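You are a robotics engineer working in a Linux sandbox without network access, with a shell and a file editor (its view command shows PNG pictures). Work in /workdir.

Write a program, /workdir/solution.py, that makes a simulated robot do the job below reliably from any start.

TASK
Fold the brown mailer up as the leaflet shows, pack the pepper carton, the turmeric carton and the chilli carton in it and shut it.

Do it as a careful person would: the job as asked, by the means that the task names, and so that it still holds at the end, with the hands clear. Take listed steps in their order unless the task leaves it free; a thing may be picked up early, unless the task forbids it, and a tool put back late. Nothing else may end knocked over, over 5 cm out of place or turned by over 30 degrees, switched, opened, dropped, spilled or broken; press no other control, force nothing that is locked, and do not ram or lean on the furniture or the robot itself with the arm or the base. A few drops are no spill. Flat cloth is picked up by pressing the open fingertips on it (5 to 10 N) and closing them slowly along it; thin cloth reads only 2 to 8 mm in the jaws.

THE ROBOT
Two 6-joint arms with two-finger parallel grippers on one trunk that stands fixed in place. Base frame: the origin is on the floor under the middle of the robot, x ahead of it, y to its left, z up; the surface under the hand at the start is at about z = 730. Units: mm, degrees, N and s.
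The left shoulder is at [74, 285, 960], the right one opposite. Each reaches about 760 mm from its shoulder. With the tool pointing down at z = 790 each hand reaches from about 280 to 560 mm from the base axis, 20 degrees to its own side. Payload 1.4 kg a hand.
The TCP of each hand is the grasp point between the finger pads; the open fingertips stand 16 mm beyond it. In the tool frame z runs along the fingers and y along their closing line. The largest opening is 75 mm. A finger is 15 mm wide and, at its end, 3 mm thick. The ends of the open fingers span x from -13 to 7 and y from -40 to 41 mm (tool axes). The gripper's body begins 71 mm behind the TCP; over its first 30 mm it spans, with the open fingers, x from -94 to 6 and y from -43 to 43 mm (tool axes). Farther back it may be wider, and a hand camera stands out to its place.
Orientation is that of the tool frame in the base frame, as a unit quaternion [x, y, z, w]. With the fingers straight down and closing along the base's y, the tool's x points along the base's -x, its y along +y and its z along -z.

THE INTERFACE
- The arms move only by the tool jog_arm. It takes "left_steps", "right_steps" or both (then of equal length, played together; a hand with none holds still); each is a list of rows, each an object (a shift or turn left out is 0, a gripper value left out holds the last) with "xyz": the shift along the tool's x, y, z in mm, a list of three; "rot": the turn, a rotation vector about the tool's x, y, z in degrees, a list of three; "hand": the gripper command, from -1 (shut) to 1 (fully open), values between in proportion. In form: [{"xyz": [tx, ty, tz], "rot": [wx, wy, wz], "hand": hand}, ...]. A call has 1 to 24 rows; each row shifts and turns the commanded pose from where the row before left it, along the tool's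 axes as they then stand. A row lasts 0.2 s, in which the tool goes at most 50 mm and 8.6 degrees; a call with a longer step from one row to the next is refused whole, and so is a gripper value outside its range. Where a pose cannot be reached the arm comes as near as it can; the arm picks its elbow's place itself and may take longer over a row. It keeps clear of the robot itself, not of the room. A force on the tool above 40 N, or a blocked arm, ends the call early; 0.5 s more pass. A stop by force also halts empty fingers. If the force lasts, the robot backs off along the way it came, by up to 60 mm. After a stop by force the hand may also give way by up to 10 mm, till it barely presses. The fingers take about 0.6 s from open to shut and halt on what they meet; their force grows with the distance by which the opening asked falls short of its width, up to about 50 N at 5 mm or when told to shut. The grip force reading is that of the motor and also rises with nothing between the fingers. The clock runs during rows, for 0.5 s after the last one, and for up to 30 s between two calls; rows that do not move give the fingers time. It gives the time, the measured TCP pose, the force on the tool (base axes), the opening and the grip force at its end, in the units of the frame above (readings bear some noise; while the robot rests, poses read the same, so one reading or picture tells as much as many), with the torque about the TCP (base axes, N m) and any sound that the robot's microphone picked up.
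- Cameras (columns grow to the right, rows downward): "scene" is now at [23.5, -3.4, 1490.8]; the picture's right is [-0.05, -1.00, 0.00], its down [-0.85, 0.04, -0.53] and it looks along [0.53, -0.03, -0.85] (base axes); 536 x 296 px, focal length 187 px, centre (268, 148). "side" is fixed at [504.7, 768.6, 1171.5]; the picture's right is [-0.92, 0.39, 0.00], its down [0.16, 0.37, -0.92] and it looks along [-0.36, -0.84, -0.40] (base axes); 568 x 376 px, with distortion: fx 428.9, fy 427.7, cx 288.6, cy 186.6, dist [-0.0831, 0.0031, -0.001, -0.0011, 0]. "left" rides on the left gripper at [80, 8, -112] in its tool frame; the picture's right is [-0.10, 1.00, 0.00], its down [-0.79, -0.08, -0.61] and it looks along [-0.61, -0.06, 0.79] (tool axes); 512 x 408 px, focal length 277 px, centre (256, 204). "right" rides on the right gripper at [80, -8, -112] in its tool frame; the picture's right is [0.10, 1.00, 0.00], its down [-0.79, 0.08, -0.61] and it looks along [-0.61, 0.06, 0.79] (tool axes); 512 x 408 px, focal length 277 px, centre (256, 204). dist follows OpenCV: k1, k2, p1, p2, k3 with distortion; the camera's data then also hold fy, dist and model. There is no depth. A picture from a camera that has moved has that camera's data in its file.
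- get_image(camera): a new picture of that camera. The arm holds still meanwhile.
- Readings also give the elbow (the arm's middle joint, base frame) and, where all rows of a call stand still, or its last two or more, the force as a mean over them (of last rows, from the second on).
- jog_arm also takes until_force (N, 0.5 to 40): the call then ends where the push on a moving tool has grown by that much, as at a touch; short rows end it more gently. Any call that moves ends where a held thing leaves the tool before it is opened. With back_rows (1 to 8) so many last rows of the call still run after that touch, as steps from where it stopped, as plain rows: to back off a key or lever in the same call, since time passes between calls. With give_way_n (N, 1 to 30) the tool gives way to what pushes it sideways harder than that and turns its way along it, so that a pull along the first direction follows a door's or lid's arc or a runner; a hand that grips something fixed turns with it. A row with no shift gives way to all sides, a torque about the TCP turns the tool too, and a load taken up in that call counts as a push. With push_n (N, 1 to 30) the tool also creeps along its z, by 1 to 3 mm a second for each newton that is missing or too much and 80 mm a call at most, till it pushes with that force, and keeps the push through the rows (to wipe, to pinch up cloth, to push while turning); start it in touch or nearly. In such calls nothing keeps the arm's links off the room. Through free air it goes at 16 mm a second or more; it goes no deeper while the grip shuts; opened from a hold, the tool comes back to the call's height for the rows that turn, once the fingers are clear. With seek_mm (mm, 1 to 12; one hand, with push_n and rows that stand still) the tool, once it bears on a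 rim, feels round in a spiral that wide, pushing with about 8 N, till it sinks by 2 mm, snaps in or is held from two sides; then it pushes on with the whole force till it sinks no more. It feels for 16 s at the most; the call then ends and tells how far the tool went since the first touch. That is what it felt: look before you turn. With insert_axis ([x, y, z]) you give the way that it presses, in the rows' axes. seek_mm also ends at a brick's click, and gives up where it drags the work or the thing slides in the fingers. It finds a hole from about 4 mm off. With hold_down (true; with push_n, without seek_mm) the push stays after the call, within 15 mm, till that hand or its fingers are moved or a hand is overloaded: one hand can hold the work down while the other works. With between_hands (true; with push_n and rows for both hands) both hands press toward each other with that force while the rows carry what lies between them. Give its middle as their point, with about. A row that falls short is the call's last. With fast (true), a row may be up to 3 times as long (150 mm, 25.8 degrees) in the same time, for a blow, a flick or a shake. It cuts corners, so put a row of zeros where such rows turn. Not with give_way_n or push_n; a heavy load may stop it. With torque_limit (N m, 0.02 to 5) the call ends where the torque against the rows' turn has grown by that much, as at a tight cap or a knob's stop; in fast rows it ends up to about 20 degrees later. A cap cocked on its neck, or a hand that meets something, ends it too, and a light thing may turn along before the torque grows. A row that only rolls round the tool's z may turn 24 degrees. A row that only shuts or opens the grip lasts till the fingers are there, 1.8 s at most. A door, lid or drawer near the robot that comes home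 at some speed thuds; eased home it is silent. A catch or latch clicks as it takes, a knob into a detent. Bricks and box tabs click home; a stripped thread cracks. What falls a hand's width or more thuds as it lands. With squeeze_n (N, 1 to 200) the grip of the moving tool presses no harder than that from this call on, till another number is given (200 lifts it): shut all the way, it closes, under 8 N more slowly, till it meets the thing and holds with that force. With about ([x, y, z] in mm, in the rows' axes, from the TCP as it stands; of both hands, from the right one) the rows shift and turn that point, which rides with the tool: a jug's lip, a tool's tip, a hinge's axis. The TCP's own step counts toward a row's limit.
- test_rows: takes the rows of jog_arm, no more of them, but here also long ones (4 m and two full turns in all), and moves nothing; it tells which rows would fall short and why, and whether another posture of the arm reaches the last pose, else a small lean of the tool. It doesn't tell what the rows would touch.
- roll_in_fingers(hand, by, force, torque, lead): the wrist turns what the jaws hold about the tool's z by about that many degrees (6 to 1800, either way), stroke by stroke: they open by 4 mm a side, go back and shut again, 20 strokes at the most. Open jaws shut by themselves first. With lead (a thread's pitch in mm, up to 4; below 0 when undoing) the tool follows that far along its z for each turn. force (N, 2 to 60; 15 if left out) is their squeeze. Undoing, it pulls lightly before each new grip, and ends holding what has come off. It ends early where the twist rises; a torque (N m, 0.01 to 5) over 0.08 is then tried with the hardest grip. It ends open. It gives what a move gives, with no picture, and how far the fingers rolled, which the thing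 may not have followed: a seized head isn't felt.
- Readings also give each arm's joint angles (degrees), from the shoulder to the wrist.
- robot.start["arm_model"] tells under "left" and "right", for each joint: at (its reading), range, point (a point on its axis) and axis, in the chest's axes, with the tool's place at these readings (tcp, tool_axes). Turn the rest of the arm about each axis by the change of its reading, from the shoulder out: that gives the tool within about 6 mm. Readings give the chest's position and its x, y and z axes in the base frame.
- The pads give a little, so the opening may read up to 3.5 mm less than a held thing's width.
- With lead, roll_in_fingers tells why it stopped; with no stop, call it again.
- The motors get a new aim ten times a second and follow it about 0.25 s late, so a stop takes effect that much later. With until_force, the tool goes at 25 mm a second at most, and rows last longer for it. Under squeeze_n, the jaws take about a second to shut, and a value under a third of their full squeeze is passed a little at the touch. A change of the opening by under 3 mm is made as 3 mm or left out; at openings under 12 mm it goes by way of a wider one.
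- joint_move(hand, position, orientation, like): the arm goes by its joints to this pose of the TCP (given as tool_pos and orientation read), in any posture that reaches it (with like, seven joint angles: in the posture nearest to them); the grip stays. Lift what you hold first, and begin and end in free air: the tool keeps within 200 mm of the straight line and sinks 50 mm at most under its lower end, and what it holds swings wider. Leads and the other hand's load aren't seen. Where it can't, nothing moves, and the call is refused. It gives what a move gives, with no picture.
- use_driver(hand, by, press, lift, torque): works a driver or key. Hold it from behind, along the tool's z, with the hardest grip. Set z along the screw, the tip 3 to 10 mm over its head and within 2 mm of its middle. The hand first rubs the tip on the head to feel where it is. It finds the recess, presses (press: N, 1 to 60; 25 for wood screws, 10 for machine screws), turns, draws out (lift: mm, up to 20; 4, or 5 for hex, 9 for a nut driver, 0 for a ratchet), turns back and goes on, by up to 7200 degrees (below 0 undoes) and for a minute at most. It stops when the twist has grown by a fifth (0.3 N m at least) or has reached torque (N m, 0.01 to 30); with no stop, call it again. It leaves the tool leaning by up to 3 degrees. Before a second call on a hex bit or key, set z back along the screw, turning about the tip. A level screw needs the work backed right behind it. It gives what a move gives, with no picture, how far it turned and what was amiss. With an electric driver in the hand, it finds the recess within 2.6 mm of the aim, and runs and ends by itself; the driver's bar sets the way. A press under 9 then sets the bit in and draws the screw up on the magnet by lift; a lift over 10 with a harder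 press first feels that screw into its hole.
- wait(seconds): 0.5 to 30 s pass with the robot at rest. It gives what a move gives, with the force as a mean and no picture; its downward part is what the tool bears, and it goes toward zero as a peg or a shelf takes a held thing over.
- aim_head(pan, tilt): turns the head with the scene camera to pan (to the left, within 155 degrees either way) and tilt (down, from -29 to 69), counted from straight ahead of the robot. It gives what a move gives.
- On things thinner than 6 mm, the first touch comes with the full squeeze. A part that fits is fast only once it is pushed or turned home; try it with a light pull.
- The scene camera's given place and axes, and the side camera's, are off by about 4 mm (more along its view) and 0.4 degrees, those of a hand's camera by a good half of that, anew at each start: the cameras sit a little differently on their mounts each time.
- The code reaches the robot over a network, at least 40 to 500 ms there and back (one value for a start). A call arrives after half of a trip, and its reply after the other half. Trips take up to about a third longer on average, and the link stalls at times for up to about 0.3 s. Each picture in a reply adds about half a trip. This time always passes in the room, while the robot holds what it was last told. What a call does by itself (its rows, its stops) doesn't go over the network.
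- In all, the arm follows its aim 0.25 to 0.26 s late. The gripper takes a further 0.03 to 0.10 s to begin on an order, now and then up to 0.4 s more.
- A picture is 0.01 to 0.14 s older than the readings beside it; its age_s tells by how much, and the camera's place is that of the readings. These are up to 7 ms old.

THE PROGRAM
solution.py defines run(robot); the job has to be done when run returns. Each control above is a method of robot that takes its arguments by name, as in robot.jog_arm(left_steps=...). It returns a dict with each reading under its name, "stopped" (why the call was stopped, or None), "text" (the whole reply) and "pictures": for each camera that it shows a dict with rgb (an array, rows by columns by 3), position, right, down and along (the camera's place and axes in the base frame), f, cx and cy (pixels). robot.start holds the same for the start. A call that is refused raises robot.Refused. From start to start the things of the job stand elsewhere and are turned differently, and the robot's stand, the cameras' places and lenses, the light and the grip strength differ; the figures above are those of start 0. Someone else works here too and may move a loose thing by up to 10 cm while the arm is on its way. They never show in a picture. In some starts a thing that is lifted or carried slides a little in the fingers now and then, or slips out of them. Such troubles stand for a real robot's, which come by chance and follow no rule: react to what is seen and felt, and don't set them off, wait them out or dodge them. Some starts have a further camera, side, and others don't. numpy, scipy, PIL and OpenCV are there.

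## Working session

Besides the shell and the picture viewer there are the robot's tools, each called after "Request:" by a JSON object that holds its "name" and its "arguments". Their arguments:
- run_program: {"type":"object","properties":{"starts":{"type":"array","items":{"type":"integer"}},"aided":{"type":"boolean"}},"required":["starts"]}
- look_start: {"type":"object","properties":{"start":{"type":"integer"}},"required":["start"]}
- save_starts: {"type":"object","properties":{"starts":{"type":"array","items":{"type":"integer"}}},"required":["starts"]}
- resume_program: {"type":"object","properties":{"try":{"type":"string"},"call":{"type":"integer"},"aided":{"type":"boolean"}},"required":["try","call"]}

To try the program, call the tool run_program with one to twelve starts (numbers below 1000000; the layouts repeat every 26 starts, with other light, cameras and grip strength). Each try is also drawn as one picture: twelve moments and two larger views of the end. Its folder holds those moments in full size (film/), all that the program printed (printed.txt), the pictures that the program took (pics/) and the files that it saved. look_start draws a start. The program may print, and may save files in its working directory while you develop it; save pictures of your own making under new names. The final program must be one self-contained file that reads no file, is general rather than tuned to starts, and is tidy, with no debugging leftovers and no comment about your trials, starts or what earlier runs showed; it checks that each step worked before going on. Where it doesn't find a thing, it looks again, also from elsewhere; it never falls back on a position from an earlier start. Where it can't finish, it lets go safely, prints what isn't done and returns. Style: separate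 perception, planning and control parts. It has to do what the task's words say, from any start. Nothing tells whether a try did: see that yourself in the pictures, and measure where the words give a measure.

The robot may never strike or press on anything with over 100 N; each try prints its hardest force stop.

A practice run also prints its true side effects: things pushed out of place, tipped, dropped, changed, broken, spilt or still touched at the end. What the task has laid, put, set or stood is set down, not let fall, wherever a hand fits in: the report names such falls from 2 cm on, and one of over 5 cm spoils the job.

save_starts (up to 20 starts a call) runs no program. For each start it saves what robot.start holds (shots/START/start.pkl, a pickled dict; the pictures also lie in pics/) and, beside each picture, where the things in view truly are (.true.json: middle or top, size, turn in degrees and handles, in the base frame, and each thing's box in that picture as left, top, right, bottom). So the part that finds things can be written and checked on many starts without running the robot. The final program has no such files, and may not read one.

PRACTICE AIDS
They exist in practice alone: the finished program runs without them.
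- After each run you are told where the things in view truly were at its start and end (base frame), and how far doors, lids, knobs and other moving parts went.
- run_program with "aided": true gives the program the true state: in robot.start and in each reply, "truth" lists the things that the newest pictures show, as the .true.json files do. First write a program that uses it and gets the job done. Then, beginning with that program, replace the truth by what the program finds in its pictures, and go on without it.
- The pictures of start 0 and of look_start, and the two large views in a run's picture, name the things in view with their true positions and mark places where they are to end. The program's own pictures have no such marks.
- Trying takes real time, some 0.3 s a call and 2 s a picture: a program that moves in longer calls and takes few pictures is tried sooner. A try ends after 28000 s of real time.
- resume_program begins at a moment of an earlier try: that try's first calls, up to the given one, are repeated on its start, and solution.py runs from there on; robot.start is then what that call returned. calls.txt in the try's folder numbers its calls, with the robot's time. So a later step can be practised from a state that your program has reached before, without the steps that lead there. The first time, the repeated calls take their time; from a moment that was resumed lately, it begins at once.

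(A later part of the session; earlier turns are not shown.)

```bash
cd /workdir && ls -la . src tools && wc -l src/*.py && cat src/kin.py src/blank.py
```

```text
.:
total 104
drwxr-xr-x 10 agent agent  4096 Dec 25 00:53 .
drwxr-xr-x 22 root  root   4096 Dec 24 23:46 ..
drwxr-xr-x  2 agent agent  4096 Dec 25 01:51 old
drwxr-xr-x  2 agent agent  4096 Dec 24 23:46 pics
drwxr-xr-x 27 agent agent  4096 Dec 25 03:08 runs
drwxr-xr-x 28 agent agent  4096 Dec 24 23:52 shots
-rw-r--r--  1 agent agent 64729 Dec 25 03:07 solution.py
drwxr-xr-x  2 agent agent  4096 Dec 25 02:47 src
drwxr-xr-x  3 agent agent  4096 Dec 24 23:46 start0
drwxr-xr-x  2 agent agent  4096 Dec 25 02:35 tools
drwxr-xr-x  2 agent agent  4096 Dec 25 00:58 v

src:
total 76
drwxr-xr-x  2 agent agent  4096 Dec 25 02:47 .
drwxr-xr-x 10 agent agent  4096 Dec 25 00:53 ..
-rw-r--r--  1 agent agent  6743 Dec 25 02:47 arms.py
-rw-r--r--  1 agent agent  2095 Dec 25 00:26 blank.py
-rw-r--r--  1 agent agent  4090 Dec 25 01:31 kin.py
-rw-r--r--  1 agent agent  4873 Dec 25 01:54 route.py
-rw-r--r--  1 agent agent  3351 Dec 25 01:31 solid.py
-rw-r--r--  1 agent agent  3591 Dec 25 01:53 stage.py
-rw-r--r--  1 agent agent  2835 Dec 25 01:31 world.py
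-rw-r--r--  1 agent agent  4403 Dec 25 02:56 x_dev.py
-rw-r--r--  1 agent agent 12514 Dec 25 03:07 x_ops.py
-rw-r--r--  1 agent agent  1558 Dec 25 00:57 x_run.py
-rw-r--r--  1 agent agent   238 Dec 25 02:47 x_steps.py

tools:
total 72
drwxr-xr-x  2 agent agent 4096 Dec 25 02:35 .
drwxr-xr-x 10 agent agent 4096 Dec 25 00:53 ..
-rw-r--r--  1 agent agent 2381 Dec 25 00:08 cal0.py
-rw-r--r--  1 agent agent 1421 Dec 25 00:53 dev.py
-rw-r--r--  1 agent agent 3149 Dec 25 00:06 flat0.py
-rw-r--r--  1 agent agent 1275 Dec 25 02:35 fric.py
-rw-r--r--  1 agent agent 4788 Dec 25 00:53 geo.py
-rwxr-xr-x  1 agent agent  304 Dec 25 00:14 last.sh
-rw-r--r--  1 agent agent  725 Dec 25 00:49 lay.py
-rwxr-xr-x  1 agent agent  214 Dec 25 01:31 mk.sh
-rw-r--r--  1 agent agent 4202 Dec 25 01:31 mock.py
-rw-r--r--  1 agent agent 4520 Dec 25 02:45 opt.py
-rw-r--r--  1 agent agent  912 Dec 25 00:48 stiff.py
-rw-r--r--  1 agent agent  651 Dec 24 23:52 up.py
-rwxr-xr-x  1 agent agent  556 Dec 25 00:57 x.sh
  160 src/arms.py
   42 src/blank.py
  121 src/kin.py
   89 src/route.py
   71 src/solid.py
   82 src/stage.py
   63 src/world.py
  101 src/x_dev.py
  222 src/x_ops.py
   37 src/x_run.py
    4 src/x_steps.py
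  992 total
from copy import copy
from dataclasses import dataclass, field, replace

import cv2
import numpy as np
from scipy.spatial.transform import Rotation as Rot


def unit(v):
    v = np.asarray(v, float)
    return v / np.linalg.norm(v)


def rot(axis, deg):
    return cv2.Rodrigues(unit(axis) * np.radians(deg))[0]


def rotvec(R):
    return Rot.from_matrix(R).as_rotvec(degrees=True)


def from_rotvec(w):
    return cv2.Rodrigues(np.radians(np.asarray(w, float)))[0]


def pose(R=np.eye(3), p=(0, 0, 0)):
    T = np.eye(4)
    T[:3, :3] = R
    T[:3, 3] = p
    return T


def inv(T):
    return pose(T[:3, :3].T, -T[:3, :3].T @ T[:3, 3])


def apply(T, pts):
    return np.asarray(pts, float) @ T[:3, :3].T + T[:3, 3]


def turn_about(point, axis, deg):
    R = rot(axis, deg)
    return pose(R, np.asarray(point, float) - R @ point)


def wrap(deg):
    return (deg + 180.0) % 360.0 - 180.0


X, Y, Z = np.eye(3)


class Kinematics:
    """Forward and inverse kinematics of one arm, from the robot's own arm model."""
    USED = [0, 1, 3, 4, 5, 6]

    def __init__(self, model, chest):
        pick = lambda key: np.array(model[key], float)[self.USED]
        self.at, self.limits = pick('at'), pick('range')
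        self.points = pick('point') + chest
        self.axes = np.array([unit(a) for a in pick('axis')])
        U, _, Vt = np.linalg.svd(np.array(model['tool_axes']).T)
        self.home = pose(U @ Vt, np.array(model['tcp']) + chest)
        p, a = self.points, self.axes
        self.base = p[0]
        self.sign = np.sign(a[0][2])
        out = np.cross(a[1], Z)
        flat = lambda q: np.array([(q - self.base) @ out, q[2]])
        wrist = p[4] + a[4] * ((p[5] - p[4]) @ a[4])
        self.wrist = apply(inv(self.home), wrist)
        self.shoulder = flat(p[1])
        links = np.diff([flat(p[1]), flat(p[2]), flat(p[3]), flat(wrist)], axis=0)
        self.lengths = np.linalg.norm(links, axis=1)
        self.zero = np.zeros(6)
        self.zero = self.at - self.ik(self.home)

    def frames(self, q):
        """The displacement of each link from the model's posture."""
        T, out = np.eye(4), []
        for point, axis, angle in zip(self.points, self.axes, np.asarray(q) - self.at):
            T = T @ turn_about(point, axis, angle)
            out.append(T)
        return out

    def fk(self, q):
        return self.frames(q)[-1] @ self.home

    def ik(self, T):
        """Elbow-up joint angles for a tool pose, or None where it is too far."""
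        R = T[:3, :3]
        w = R @ self.wrist + T[:3, 3] - self.base
        heading = np.arctan2(w[1], w[0])
        out = np.array([np.cos(heading), np.sin(heading), 0.0])
        side = np.array([-out[1], out[0], 0.0])
        z = R[:, 2]
        pitch = np.arctan2(z @ out, z[2]) % (2 * np.pi)
        a, b, c = self.lengths
        d = np.array([w @ out - c * np.sin(pitch), w[2] + self.base[2] - c * np.cos(pitch)]) - self.shoulder
        n = np.hypot(*d)
        if not abs(a - b) < n < a + b:
            return None
        upper = np.arctan2(d[0], d[1]) - np.arccos((a * a + n * n - b * b) / (2 * a * n))
        elbow = np.pi - np.arccos((a * a + b * b - n * n) / (2 * a * b))
        swing = np.arcsin(np.clip(z @ side, -1, 1))
        straight = out * np.cos(pitch) - Z * np.sin(pitch)
        roll = np.arctan2(np.cross(straight, R[:, 0]) @ z, straight @ R[:, 0])
        q = np.degrees([self.sign * heading, upper, elbow, pitch - upper - elbow, -self.sign * swing, self.sign * roll])
        return q + self.zero

    def torques(self, q, point, force):
        """Joint torques (N m) that push with this force at this point."""
        return np.array([(T[:3, :3] @ a) @ np.cross(point - apply(T, p), force) / 1000
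                         for T, p, a in zip(self.frames(q), self.points, self.axes)])

    def margin(self, q):
        """Degrees left to the nearest joint limit; far below zero out of reach."""
        if q is None:
            return -99.0
        room = np.minimum(q - self.limits[:, 0], self.limits[:, 1] - q)
        room[2] -= 20.0
        return float(room.min())


def mirrored(points):
    return [(-u, v) for u, v in points]


def symmetric(half):
    return half + mirrored(half[::-1])


def make_panels():
    """The blank, flat: name -> (parent, hinge point, hinge axis, outline). u points right, v to the lid."""
    notch = [(10.5, -98), (9.1, -92.8), (5.2, -88.9), (0.01, -87.5)]
    tuck = [(75, 188), (75, 216), (72.3, 226), (65, 233.3), (55, 236)]
    panels = {
        'base': (None, (0, 0), X, symmetric([(85.5, -46), (85.5, 46)])),
        'front': ('base', (0, -46), -X, symmetric([(83, -46), (83, -98)] + notch)),
        'back': ('base', (0, 46), X, symmetric([(83, 46), (83, 98)])),
        'lid': ('back', (0, 98), X, symmetric([(77, 98), (77, 188)])),
        'tuck': ('lid', (0, 188), X, symmetric(tuck))}
    ear = [(83, 48.5), (121, 48.5), (125, 52), (125, 80), (96, 96), (83, 96.5)]
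    wing = [(77, 101), (85, 102.5), (95, 107), (105, 116), (114, 127), (121, 138), (121, 168), (77, 183)]
    inner = [(143, -43), (192.5, -40.5), (192.5, -9), (194.5, -8), (194.5, 8), (192.5, 9), (192.5, 40.5), (143, 43)]
    for side, s in (('R', 1), ('L', -1)):
        for name, parent, u, outline in (
                ('fear', 'front', 83, [(u, -v) for u, v in ear]), ('bear', 'back', 83, ear), ('wing', 'lid', 77, wing),
                ('outer', 'base', 85.5, [(85.5, -47), (138, -47), (138, 47), (85.5, 47)]),
                ('top', 'outer' + side, 138, [(138, -43.5), (143, -43.5), (143, 43.5), (138, 43.5)]),
                ('inner', 'top' + side, 143, inner)):
            panels[name + side] = (parent, (s * u, 0), -s * Y, outline if s > 0 else mirrored(outline))
    return {n: (p, np.array([*h, 0.0]), a, np.array([[*q, 0.0] for q in o])) for n, (p, h, a, o) in panels.items()}


PANELS = make_panels()


def panel_frames(angles):
    """Where each panel's flat outline goes in the mailer's frame at these fold angles."""
    frames = {}
    for name, (parent, hinge, axis, _) in PANELS.items():
        frames[name] = np.eye(4) if parent is None else frames[parent] @ turn_about(hinge, axis, angles.get(name, 0.0))
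    return frames
```

```bash
cd /workdir && cat src/solid.py src/arms.py src/world.py
```

```text
def block(x, y, z, radius=0.0):
    """A box with rounded edges: (frame, half sizes of its core, radius)."""
    lo, hi = np.sort(np.array([x, y, z], float), axis=1).T
    return pose(np.eye(3), (lo + hi) / 2), (hi - lo) / 2 - radius, radius


def capsule(a, b, radius):
    a, b = np.asarray(a, float), np.asarray(b, float)
    z = unit(b - a)
    x = unit(np.cross(z, [0.3, 0.5, 0.8]))
    return pose(np.column_stack([x, np.cross(z, x), z]), (a + b) / 2), np.array([0, 0, np.linalg.norm(b - a) / 2]), radius


class Solids:
    """A set of rounded boxes."""

    def __init__(self, frames, halves, radii):
        self.frames, self.halves, self.radii = np.array(frames), np.array(halves), np.array(radii)
        grids = []
        for half, radius in zip(self.halves, self.radii):
            ticks = [np.linspace(-h, h, 1 + int(np.ceil(2 * h / max(25.0, radius)))) for h in half]
            grids.append(np.stack(np.meshgrid(*ticks), -1).reshape(-1, 3))
        self.owner = np.repeat(np.arange(len(grids)), [len(g) for g in grids])
        self.grid = np.concatenate(grids)

    def placed(self, frames):
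        other = copy(self)
        other.frames = frames
        return other

    def distances(self, points):
        """The distance of each point from each solid, below zero inside it."""
        local = (points[None] - self.frames[:, None, :3, 3]) @ self.frames[:, :3, :3]
        out = np.abs(local) - self.halves[:, None]
        return np.linalg.norm(np.maximum(out, 0), axis=2) + np.minimum(out.max(2), 0) - self.radii[:, None]

    def beads(self):
        """Points on the cores, with the radius around each."""
        frames = self.frames[self.owner]
        return np.einsum('nij,nj->ni', frames[:, :3, :3], self.grid) + frames[:, :3, 3], self.radii[self.owner]


class ArmShape:
    """The room that an arm takes up."""
    FINGER = [(16, 2, -9, 4), (2, -12, -16, 6), (-12, -24, -28, 11), (-24, -36, -44, 16), (-36, -51, -70, 23), (-51, -66, -80, 23)]

    def __init__(self, kin, side):
        self.kin = kin
        camera = np.array([80, -8 * side, -112])
        hand = [block((-94, 6), (-43, 43), (-101, -66), 4), capsule((-44, 0, -115), (-44, 0, -175), 30),
                block(*np.column_stack([camera - 13, camera + 13]), 5), capsule((-20, 0, -125), camera, 5)]
        p, a = kin.points, kin.axes
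        wrist = apply(kin.home, kin.wrist)
        out = unit(p[4] - wrist)
        fingers = [block((back, 7), (0, s * thick), (z0, z1)) for z0, z1, back, thick in self.FINGER for s in (-1, 1)]
        parts = [(5, kin.home @ T, half, radius) for T, half, radius in fingers + hand] + [
            (3, *capsule(wrist + 45 * out, wrist + 70 * out, 30)), (3, *capsule(p[3], wrist + 55 * out, 22)),
            (2, *capsule(p[3] - 15 * a[3], p[3] + 15 * a[3], 32)), (2, *capsule(p[2], p[3], 33))]
        self.links = [part[0] for part in parts]
        self.shut = Solids(*list(zip(*parts))[1:])
        self.spread = np.zeros_like(self.shut.frames)
        self.spread[:len(fingers), :3, 3] = np.outer([-0.5, 0.5] * len(self.FINGER), kin.home[:3, 1])

    def solids(self, q, opening, mount):
        links = mount @ np.array(self.kin.frames(q))
        return self.shut.placed(links[self.links] @ (self.shut.frames + opening * self.spread))


PLATFORM = Solids(*zip(block((-200, 162), (-430, 430), (793, 860))))


RIGHT, LEFT = 1, -1
TIP = np.array([0.0, 0.0, 16.0])


class Trouble(Exception):
    """A step that cannot be carried on as planned."""


@dataclass
class Aim:
    """Where a point of the hand shall be, how the hand is turned and opened, and how hard it pushes there."""
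    point: np.ndarray
    R: np.ndarray
    tip: np.ndarray = field(default_factory=TIP.copy)
    force: np.ndarray = field(default_factory=lambda: np.zeros(3))
    opening: float = 0.0

    def pose(self):
        return pose(self.R, self.point - self.R @ self.tip)

    def moved(self, shift):
        return replace(self, point=self.point + shift, force=np.zeros(3))

    def towards(self, goal, t):
        mix = lambda a, b: a + (b - a) * t
        return Aim(mix(self.point, goal.point), self.R @ from_rotvec(t * rotvec(self.R.T @ goal.R)),
                   mix(self.tip, goal.tip), mix(self.force, goal.force), mix(self.opening, goal.opening))


class Arm:
    """One arm: its geometry as calibrated, and what it was last told."""
    STIFFNESS = np.array([280.0, 280.0, 280.0, 22.0, 20.0, 15.0])

    def __init__(self, side, start):
        self.side = side
        self.name = 'right' if side == RIGHT else 'left'
        self.kin = Kinematics(start['arm_model'][self.name], np.array(start['chest position']))
        self.shape = ArmShape(self.kin, side)
        self.mount, self.offsets = np.eye(4), np.zeros(6)
        self.read(start)
        self.sent_opening = self.width
        self.forget()

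    def read(self, reply):
        n = self.name
        self.reading = pose(Rot.from_quat(reply[n + '_orientation']).as_matrix(), reply[n + '_tool_pos'])
        self.width = reply[n + '_gripper_width']
        self.force = np.array(reply.get(n + '_mean force', reply[n + '_contact_force']))

    def forget(self):
        """Take the measured pose for the commanded one."""
        self.command = self.reading.copy()
        self.rest_at(self.joints(), self.sent_opening)

    def rest_at(self, q, opening):
        T = self.pose_at(q)
        self.aim = Aim(apply(T, TIP), T[:3, :3], opening=opening)

    def joints(self):
        return self.kin.ik(self.reading)

    def pose_at(self, q):
        return self.mount @ self.kin.fk(q + self.offsets)

    def where(self, tip=None):
        """Where a point of the hand is by the readings."""
        return apply(self.pose_at(self.joints()), self.aim.tip if tip is None else tip)

    def solve(self, aim):
        """The joint command for an aim, its push included, or None out of reach."""
        q = self.kin.ik(inv(self.mount) @ aim.pose())
        if q is None:
            return None
        if aim.force.any():
            q = q + np.degrees(self.kin.torques(q, apply(inv(self.mount), aim.point), aim.force) / self.STIFFNESS)
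        return q - self.offsets

    def margin(self, aim):
        return self.kin.margin(self.solve(aim))

    def solids(self, q, opening):
        return self.shape.solids(q + self.offsets, opening, self.mount)


class Driver:
    """Turns aims and joint paths into the robot's rows."""
    ROWS, ROW_MM, ROW_DEG = 24, 48.0, 8.3

    def __init__(self, robot):
        self.robot = robot
        self.arms = {side: Arm(side, robot.start) for side in (RIGHT, LEFT)}

    def note(self, reply):
        for arm in self.arms.values():
            arm.read(reply)
        self.reply = reply

    def move(self, ways, speed=60.0, rest=0):
        """Each hand goes through its aims on straight lines; the hands pass aims of the same number together."""
        ways = {s: w if isinstance(w, list) else [w] for s, w in ways.items()}
        count = max(map(len, ways.values()))
        ways = {s: [self.arms[s].aim] + w + w[-1:] * (count - len(w)) for s, w in ways.items()}
        paths = {s: [] for s in ways}
        for k in range(count):
            rows = max(self.rows_between(w[k], w[k + 1], speed) for w in ways.values())
            for s, w in ways.items():
                for t in np.arange(1, rows + 1) / rows:
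                    aim = w[k].towards(w[k + 1], t)
                    q = self.arms[s].solve(aim)
                    if self.arms[s].kin.margin(q) < 0:
                        raise Trouble(f'the {self.arms[s].name} hand does not reach {aim.point.round()}')
                    paths[s].append((q, aim.opening))
        self.play(paths, rest)
        for s, w in ways.items():
            self.arms[s].aim = w[-1]

    @staticmethod
    def rows_between(a, b, speed):
        way = np.linalg.norm(b.point - a.point) + np.linalg.norm(b.force - a.force) + abs(b.opening - a.opening) / 3
        return max(1, int(np.ceil(max(way / (0.2 * speed), np.linalg.norm(rotvec(a.R.T @ b.R)) / 6.0) - 1e-6)))

    def play(self, paths, rest=0):
        """Runs lists of (joint angles, opening), one entry a row or more where the step is too long."""
        count = max(map(len, paths.values())) + rest
        paths = {s: p + p[-1:] * (count - len(p)) for s, p in paths.items()}
        rows = {s: [] for s in paths}
        for k in range(count):
            poses = {s: self.arms[s].kin.fk(p[k][0]) for s, p in paths.items()}
            steps = {s: inv(self.arms[s].command) @ T for s, T in poses.items()}
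            parts = 1 + int(max(max(np.linalg.norm(D[:3, 3]) / self.ROW_MM, np.linalg.norm(rotvec(D[:3, :3])) / self.ROW_DEG)
                                for D in steps.values()))
            for s, D in steps.items():
                rows[s] += self.split(self.arms[s], D, parts, paths[s][k][1], paths[s][-1][1])
                self.arms[s].command = poses[s]
        total = len(next(iter(rows.values())))
        size = int(np.ceil(total / np.ceil(total / self.ROWS)))
        for k in range(0, total, size):
            self.note(self.robot.jog_arm(**{self.arms[s].name + '_steps': r[k:k + size] for s, r in rows.items()}))
            hitch = self.reply['stopped'] or next((key for key in self.reply if 'out of reach' in key), None)
            if hitch:
                for s in rows:
                    self.arms[s].sent_opening = self.arms[s].width
                    self.arms[s].forget()
                raise Trouble(hitch)

    @staticmethod
    def split(arm, D, parts, opening, last_opening):
        turn = rotvec(D[:3, :3]) / parts
        rows = [{'xyz': (from_rotvec(turn * k).T @ D[:3, 3] / parts).round(4).tolist(), 'rot': turn.round(5).tolist()}
                for k in range(parts)]
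        change = abs(opening - arm.sent_opening)
        if change >= 3 or (change > 0.5 and opening == last_opening):
            rows[0]['hand'] = float(np.clip(opening / 37.5 - 1, -1, 1))
            arm.sent_opening = opening
        return rows

    def wait(self, seconds):
        self.note(self.robot.wait(seconds=seconds))


def panel_points(step=9.0):
    """Points spread over each panel and along its rim."""
    out = {}
    for name, (_, _, _, outline) in PANELS.items():
        rim = [a + (b - a) * t for a, b in zip(outline, np.roll(outline, -1, 0))
               for t in np.arange(0, 1, step / max(step, np.linalg.norm(b - a)))]
        lo, hi = outline.min(0), outline.max(0)
        contour = outline[:, :2].astype(np.float32)
        grid = [(u, v, 0.0) for u in np.arange(lo[0], hi[0], 1.6 * step) for v in np.arange(lo[1], hi[1], 1.6 * step)
                if cv2.pointPolygonTest(contour, (float(u), float(v)), True) > 4]
        out[name] = np.array(rim + grid)
    return out


PANEL_POINTS = panel_points()
LOWEST = 'the lowest corner of the fingertips'
CARTON = np.array([40.0, 62.0, 17.0])


class World:
    """What is known of the things on the board."""

    def __init__(self):
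        self.board_z = 740.0
        self.mailer = None
        self.angles = {name: 0.0 for name in PANELS if name != 'base'}
        self.cartons = {}

    def obstacles(self, angles=None, but=()):
        """Points on all that stands above the board, with some creases at other angles and some panels left out."""
        points = [np.zeros((0, 3))]
        if self.mailer is not None:
            frames = panel_frames({**self.angles, **(angles or {})})
            points += [apply(self.mailer @ frames[name], p) for name, p in PANEL_POINTS.items() if name not in but]
        top = np.array([(u, v, 0.5) for u in (-0.5, 0, 0.5) for v in (-0.5, -0.17, 0.17, 0.5)]) * CARTON
        points += [apply(T, top) for T in self.cartons.values()]
        points = np.concatenate(points)
        return points[points[:, 2] > self.board_z + 4]


class Hand:
    """Aims of one hand, given in a frame and written for the right hand: the left one's are mirrored in u."""

    def __init__(self, frame, side, lean=(0, 0), camera=-45.0, tip=TIP, opening=0.0):
        self.frame, self.side = frame, side
        self.usual = dict(lean=lean, camera=camera, tip=tip, opening=opening)

    def __call__(self, u, v, z, force=(0, 0, 0), **changes):
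        style = {**self.usual, **changes}
        (lean_u, lean_v), s = style['lean'], self.side
        camera = style['camera'] if s == RIGHT else 180 - style['camera']
        R = from_rotvec([-lean_v, s * lean_u, 0]) @ rot(Z, camera) @ np.diag([1.0, -1.0, -1.0])
        if style['tip'] is LOWEST:
            tip = TIP + np.clip(-8 * R[2], -1, 1) * [7, 3 + style['opening'] / 2, 0]
        else:
            tip = np.array(style['tip'], float) * [1, s, 1]
        F = self.frame[:3, :3]
        return Aim(apply(self.frame, [s * u, v, z]), F @ R, tip, F @ (np.array(force, float) * [s, 1, 1]), float(style['opening']))

    def local(self, point):
        return apply(inv(self.frame), point) * [self.side, 1, 1]
```

```bash
cd /workdir && cat src/route.py src/stage.py src/x_dev.py src/x_steps.py src/x_run.py tools/x.sh tools/mk.sh
```

```text
class Router:
    """Finds ways through free air, past the things on the board and the other arm."""
    ROOM = 14.0

    def __init__(self, arms, world):
        self.arms, self.world = arms, world

    def clearance(self, solids, things, other):
        """How far an arm is from the board and the things on it, and from the rest of the robot."""
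        points, radii = solids.beads()
        room = min((points[:, 2] - radii).min() - self.world.board_z, solids.distances(things).min(initial=99))
        return np.array([room, min((part.distances(points) - radii).min() for part in (PLATFORM, other)) - 6])

    def steps(self, arm, stations):
        """Joint angles and openings along straight lines in joint space, a row apart."""
        path = []
        for (q0, w0), (q1, w1) in zip(stations, stations[1:]):
            poses = [arm.kin.fk(q0 + (q1 - q0) * t) for t in np.linspace(0, 1, 5)]
            D = [inv(a) @ b for a, b in zip(poses, poses[1:])]
            rows = max(max(np.linalg.norm(d[:3, 3]) / 36, np.linalg.norm(rotvec(d[:3, :3])) / 8.0) for d in D) * 4
            rows = max(1, int(np.ceil(max(rows, np.abs(q1 - q0).max() / 12, abs(w1 - w0) / 25))))
            path += [(q0 + (q1 - q0) * t, w0 + (w1 - w0) * t) for t in np.arange(1, rows + 1) / rows]
        return path

    def candidates(self, arm, goal):
        start = arm.aim.moved(np.zeros(3))
        for height in (0, 45, 80, 125, 175, 235):
            for aside in (0, 70, 150):
                vias = []
                for aim in (start, goal):
                    lift = max(0.0, self.world.board_z + height - aim.point[2])
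                    vias.append([aim.moved(lift * Z), aim.moved(lift * Z - arm.side * aside * Y)][:2 if aside else 1])
                stations = [(arm.solve(a), a.opening) for a in [start] + vias[0] + vias[1][::-1] + [goal]]
                stations = stations[:1] + [s for s in stations[1:-1] if arm.kin.margin(s[0]) > 1] + stations[-1:]
                stations = [s for k, s in enumerate(stations) if k == 0 or np.abs(s[0] - stations[k - 1][0]).max() > 0.01 or s[1] != stations[k - 1][1]]
                yield self.steps(arm, stations) or stations

    def way(self, side, goal, other_aim):
        """The shortest free path of one arm to an aim, and how far its clearance falls short."""
        arm, mate = self.arms[side], self.arms[-side]
        if arm.margin(goal) < 0:
            raise Trouble(f'the {arm.name} hand does not reach {goal.point.round()}')
        things, other = self.world.obstacles(), mate.solids(mate.solve(other_aim), other_aim.opening)
        gap = lambda q, w: self.clearance(arm.solids(q, w), things, other)
        first = (arm.solve(arm.aim.moved(np.zeros(3))), arm.aim.opening)
        last = (arm.solve(goal), goal.opening)
        ends = [(first[0], gap(*first)), (last[0], np.maximum(gap(*last), [-99, 8]))]
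        needed = lambda q: np.minimum(self.ROOM, np.minimum(*[g - 1 + 0.5 * np.abs(q - end).max() for end, g in ends]))
        best = None
        for path in sorted(self.candidates(arm, goal), key=len):
            short = 0.0
            for (q0, w0), (q1, w1) in zip([first] + path, path):
                short = max([short] + [max(needed(q) - gap(q, max(w0, w1))) for q in ((q0 + q1) / 2, q1)])
                if best and short >= best[1]:
                    break
            if best is None or short < best[1]:
                best = (path, short)
            if short <= 0:
                break
        return best

    def together(self, paths):
        """Whether both arms keep apart when they run their paths at once."""
        at = lambda s, k: self.arms[s].solids(*paths[s][min(k, len(paths[s]) - 1)])
        gaps = []
        for k in range(max(map(len, paths.values()))):
            points, radii = at(LEFT, k).beads()
            gaps.append((at(RIGHT, k).distances(points) - radii).min())
        return min(gaps) > min(30.0, gaps[0] - 1, gaps[-1] - 1)

    def plan(self, goals):
        """A list of moves, each with the paths of one arm or both."""
        if len(goals) == 1:
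            (side, goal), = goals.items()
            options = [{side: self.way(side, goal, self.arms[-side].aim)}]
        else:
            options = []
            for s in goals:
                options.append({s: self.way(s, goals[s], self.arms[-s].aim), -s: self.way(-s, goals[-s], goals[s])})
                if max(short for _, short in options[-1].values()) <= 0:
                    break
        worst = lambda option: max(short for _, short in option.values())
        option = min(options, key=worst)
        if worst(option) > self.ROOM - 4:
            raise Trouble(f'no free way ({worst(option):.0f} mm short)')
        paths = {s: path for s, (path, _) in option.items()}
        return [paths] if len(paths) == 2 and self.together(paths) else [{s: p} for s, p in paths.items()]


@dataclass
class Key:
    """An aim of the working hand, and the crease angles to expect when it is there."""
    aim: Aim
    angles: dict = field(default_factory=dict)


def climb(score, start, steps, rounds=3):
    """Pattern search for the highest score."""
    best, value, steps = np.array(start, float), score(start), np.array(steps, float)
    for _ in range(rounds):
        better = True
        while better:
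            better = False
            for move in np.concatenate([np.diag(steps), -np.diag(steps)]):
                if move.any() and (trial := score(best + move)) > value + 0.05:
                    best, value, better = best + move, trial, True
        steps /= 2
    return best, value


class Stager:
    """Picks how the hands lean and turn, so that they keep clear of the mailer, the robot and each other."""
    AMPLE = 18.0
    TIPS = 6

    def __init__(self, arms, world):
        self.arms, self.world = arms, world

    def room(self, side, aim, points, radii=0.0, free=0):
        """The least clearance of an arm at an aim; the first `free` solids of its fingers may touch the points."""
        arm = self.arms[side]
        q = arm.solve(replace(aim, force=np.zeros(3)))
        margin = arm.kin.margin(q)
        if margin < -20:
            return margin
        solids = arm.solids(q, aim.opening)
        beads, sizes = solids.beads()
        floor = (beads[:, 2] - sizes)[solids.owner >= self.TIPS].min() - self.world.board_z + 4
        gaps = [1.5 * margin, floor, (PLATFORM.distances(beads) - sizes).min() - 8]
        if len(points):
            each = (solids.distances(points) - radii).min(1)
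            each[:self.TIPS] += 5
            gaps.append(each[free:].min())
        return min(gaps)

    def swept(self, side, keys):
        """Points and radii that cover a working hand and the mailer during a stroke."""
        arm, angles, parts = self.arms[side], {}, []
        for key in keys:
            angles.update(key.angles)
            beads, sizes = arm.solids(arm.solve(key.aim), key.aim.opening).beads()
            points = self.world.obstacles(angles)
            parts += [np.column_stack([beads, sizes + 6]), np.column_stack([points, np.ones(len(points))])]
        cloud = np.concatenate(parts)
        _, first = np.unique((cloud / 8).round(), axis=0, return_index=True)
        return cloud[first, :3], cloud[first, 3]

    def holder(self, side, keys, spot, reach):
        """A hand, with its place, that presses the card down within `reach` of a spot while the other one works."""
        points, radii = self.swept(-side, keys)

        def hand(x):
            return Hand(self.world.mailer, side, x[2:4], x[4], LOWEST)

        def score(x):
            if (np.abs(x[:2] - np.array(spot)) > reach).any() or np.hypot(*x[2:4]) > 46:
                return -999.0
            aim = hand(x)(x[0], x[1], 1)
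            room = min(self.room(side, aim, points, radii), 2 * self.arms[side].margin(aim.moved(-30 * aim.R[:, 2])))
            return min(room, self.AMPLE) + 0.05 * min(room, 40) - 0.04 * np.hypot(*x[2:4]) - 0.02 * np.abs(x[:2] - spot).sum()

        seeds = [np.array([*spot, *lean, camera]) for lean in ((10, -10), (35, -15), (38, 5), (15, -35), (25, 20))
                 for camera in range(-150, 61, 35)]
        seeds = sorted(seeds, key=score)[-3:]
        x, value = max((climb(score, seed, [8, 8, 8, 8, 16]) for seed in seeds), key=lambda found: found[1])
        if value < 2:
            raise Trouble('no room to hold the mailer down')
        self.chosen = x, value
        return hand(x), x[:2]


import pickle
np.set_printoptions(suppress=True, precision=1, linewidth=160)
CAL = {LEFT: ([-0.13, 0.64, -0.32, 2.27, 0.74, -3.17], [0.35, -0.25, 0.13], [10.4, -2.19, 1.8]),
       RIGHT: ([-0.37, 2.29, -0.03, 1.31, -3.17, -2.6], [-0.01, -2.23, -0.36], [5.12, -7.22, -1.0])}
TRUE_NAMES = {'front wall': 'front', 'back wall': 'back', 'lid': 'lid', 'tuck flap': 'tuck', 'lid flap': 'tuck', 'tuck': 'tuck'}
for _s in ('left', 'right'):
    for _a, _b in (('front ear', 'fear'), ('back ear', 'bear'), ('lid wing', 'wing'), ('outer wall', 'outer'), ('wall top', 'top'), ('inner wall', 'inner')):
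        TRUE_NAMES[f'{_s} {_a}'] = _b + _s[0].upper()


class Spy:
    """Wraps the robot: logs calls and keeps the newest truth."""
    def __init__(self, robot):
        self.robot, self.start, self.Refused = robot, robot.start, robot.Refused
        self.things, self.log, self.last = {}, [], robot.start
        self.see(robot.start)

    def see(self, r):
        for t in r.get('truth') or []:
            self.things[t['name']] = t
        self.fresh = {t['name'] for t in r.get('truth') or []}

    def __getattr__(self, name):
        def call(**k):
            r = getattr(self.robot, name)(**k)
            self.see(r)
            if 'time' in r: self.last = r
            snd = [l for l in r['text'].split('\n') if any(w in l.lower() for w in ('sound', 'hear', 'microphone', 'click'))]
            if snd: print('   SOUND', snd)
            self.log.append(dict(call=name, args=k, reply={a: b for a, b in r.items() if a != 'text'}))
            return r
        return call

    def angles(self):
        return {TRUE_NAMES.get(n[13:], n[13:]): t['now'] for n, t in self.things.items() if 'now' in t}

    def mailer(self):
        t = self.things['brown mailer']
        return pose(rot(Z, t['yaw']), [t['centre'][0], t['centre'][1], 741.0])


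class DevBase:
    def __init__(self, robot):
        self.spy = Spy(robot)
        self.mock = type(robot).__name__ == 'Mock'
        self.driver = Driver(self.spy)
        self.arms = self.driver.arms
        self.world = World()
        self.router = Router(self.arms, self.world)
        self.stager = Stager(self.arms, self.world)
        self.shown = {}
        for s, arm in self.arms.items():
            arm.offsets = np.array(CAL[s][0])
            arm.mount = pose(np.eye(3), arm.kin.base) @ pose(from_rotvec(CAL[s][1]), CAL[s][2]) @ pose(np.eye(3), -arm.kin.base)
            arm.forget()
        if self.mock:
            robot.attach(self)
        self.look(first=True)

    def look(self, first=False, cam=None):
        if self.mock and not first:
            return
        if cam:
            self.spy.get_image(camera=cam)
        self.world.mailer = self.spy.mailer()
        self.world.angles.update({n: a for n, a in self.spy.angles().items() if first or any(TRUE_NAMES.get(f[13:]) == n for f in self.spy.fresh)})
        for n, t in self.spy.things.items():
            if n.endswith('carton'):
                self.world.cartons[n.split()[0]] = pose(rot(Z, t['yaw']), t['centre'])

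    def shot(self, cam='side'):
        self.spy.get_image(camera=cam)
        if not self.mock and any(abs(a - self.shown.get(n, 0)) > 0.6 for n, a in self.spy.angles().items()):
            self.say('  seen')

    def say(self, tag, hand=None):
        if self.mock:
            return self.spy.robot.mark(tag)
        ang = {n: a for n, a in self.spy.angles().items() if abs(a - self.shown.get(n, 0)) > 0.6}
        self.shown.update(ang)
        t = self.spy.things['brown mailer']
        s = f"#{len(self.spy.log)} {self.spy.last['time']:.0f}s {tag} M{t['centre'][0]:.0f},{t['centre'][1]:.0f},{t['yaw']:.0f}" + (f" tilt{t['tilt']}" if t['tilt'] else '')
        s += ' ' + ' '.join(f'{n}={a:.0f}' for n, a in ang.items())
        for h in ([] if hand is None else hand if isinstance(hand, list) else [hand]):
            arm = self.arms[h.side]
            s += f" |{arm.name[0]} {h.local(arm.where())} F{(h.frame[:3, :3].T @ arm.force * [h.side, 1, 1]).round(0)}"
        print(s)

    def save(self):
        pickle.dump({'log': self.spy.log, 'start': self.spy.start}, open('log.pkl', 'wb'))

    def reach(self, goals):
        for paths in self.router.plan(goals):
            self.driver.play(paths)
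            for s in paths:
                self.arms[s].aim = goals[s]

    def move(self, *a, **k):
        self.driver.move(*a, **k)


STEPS = [('drag', lambda j: j.drag((378, 8), -90)), ('front', Job.fold_front), ('back', Job.fold_back),
         ('earsL', lambda j: j.fold_ears(LEFT)), ('earsR', lambda j: j.fold_ears(RIGHT)), ('sideR', Job.side_right), ('end', None)]


def checkpoint(job, name):
    if not job.mock:
        state = dict(arms={s: (a.command, a.aim.__dict__, a.sent_opening, a.mount, a.offsets) for s, a in job.arms.items()}, world=job.world.__dict__,
                     things=job.spy.things, calls=job.before + len(job.spy.log), model=job.spy.start['arm_model'])
        pickle.dump(state, open(f'cp_{name}.pkl', 'wb'))
        print('== checkpoint', name, state['calls'])


def run(robot):
    state = pickle.loads(bytes.fromhex(RESUME)) if RESUME else None
    if state:
        robot.start.setdefault('arm_model', state['model'])
        robot.start['truth'] = list(state['things'].values())
    job = Job(robot)
    job.before = 0
    if state:
        job.before = state['calls']
        job.world.__dict__.update(state['world'])
        for s, (command, aim, opening, mount, offsets) in state['arms'].items():
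            a = job.arms[s]
            a.command, a.aim, a.sent_opening, a.mount, a.offsets = command, Aim(**aim), opening, mount, offsets
            if job.mock:
                robot.T[a.name], robot.w[a.name] = command, opening
    names = [n for n, _ in STEPS]
    try:
        for name, step in STEPS[names.index(FIRST) if FIRST else 0:names.index(LAST) + 1 if LAST else None]:
            checkpoint(job, name)
            if job.mock: print('==', name)
            step(job)
        checkpoint(job, names[names.index(LAST) + 1] if LAST and LAST != names[-1] else 'end')
    except Trouble as t:
        print('TROUBLE', t)
        job.say('trouble')
    job.shot()
    job.save()
#!/bin/bash
# x.sh FIRST LAST [run number to resume from]
cd /workdir
python3 - "$@" > /tmp/x_head.py <<'P'
import sys,glob,pickle
first,last=[a if a!='-' else '' for a in sys.argv[1:3]]
res=''
if len(sys.argv)>3:
    f=glob.glob(f'/workdir/runs/{int(sys.argv[3]):03d}_*/cp_{first}.pkl')[0]; res=open(f,'rb').read().hex()
    print('resume',f.split('/')[3],'call',pickle.load(open(f,'rb'))['calls'],file=sys.stderr)
print(f'\nFIRST,LAST,RESUME={first!r},{last!r},{res!r}')
P
tools/mk.sh src/x_dev.py src/x_ops.py src/x_steps.py /tmp/x_head.py src/x_run.py
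#!/bin/bash
cd /workdir; cat src/kin.py src/blank.py src/solid.py src/arms.py src/world.py src/route.py src/stage.py "$@" > solution.py; python3 -c "import ast;ast.parse(open('/workdir/solution.py').read())"; date
```

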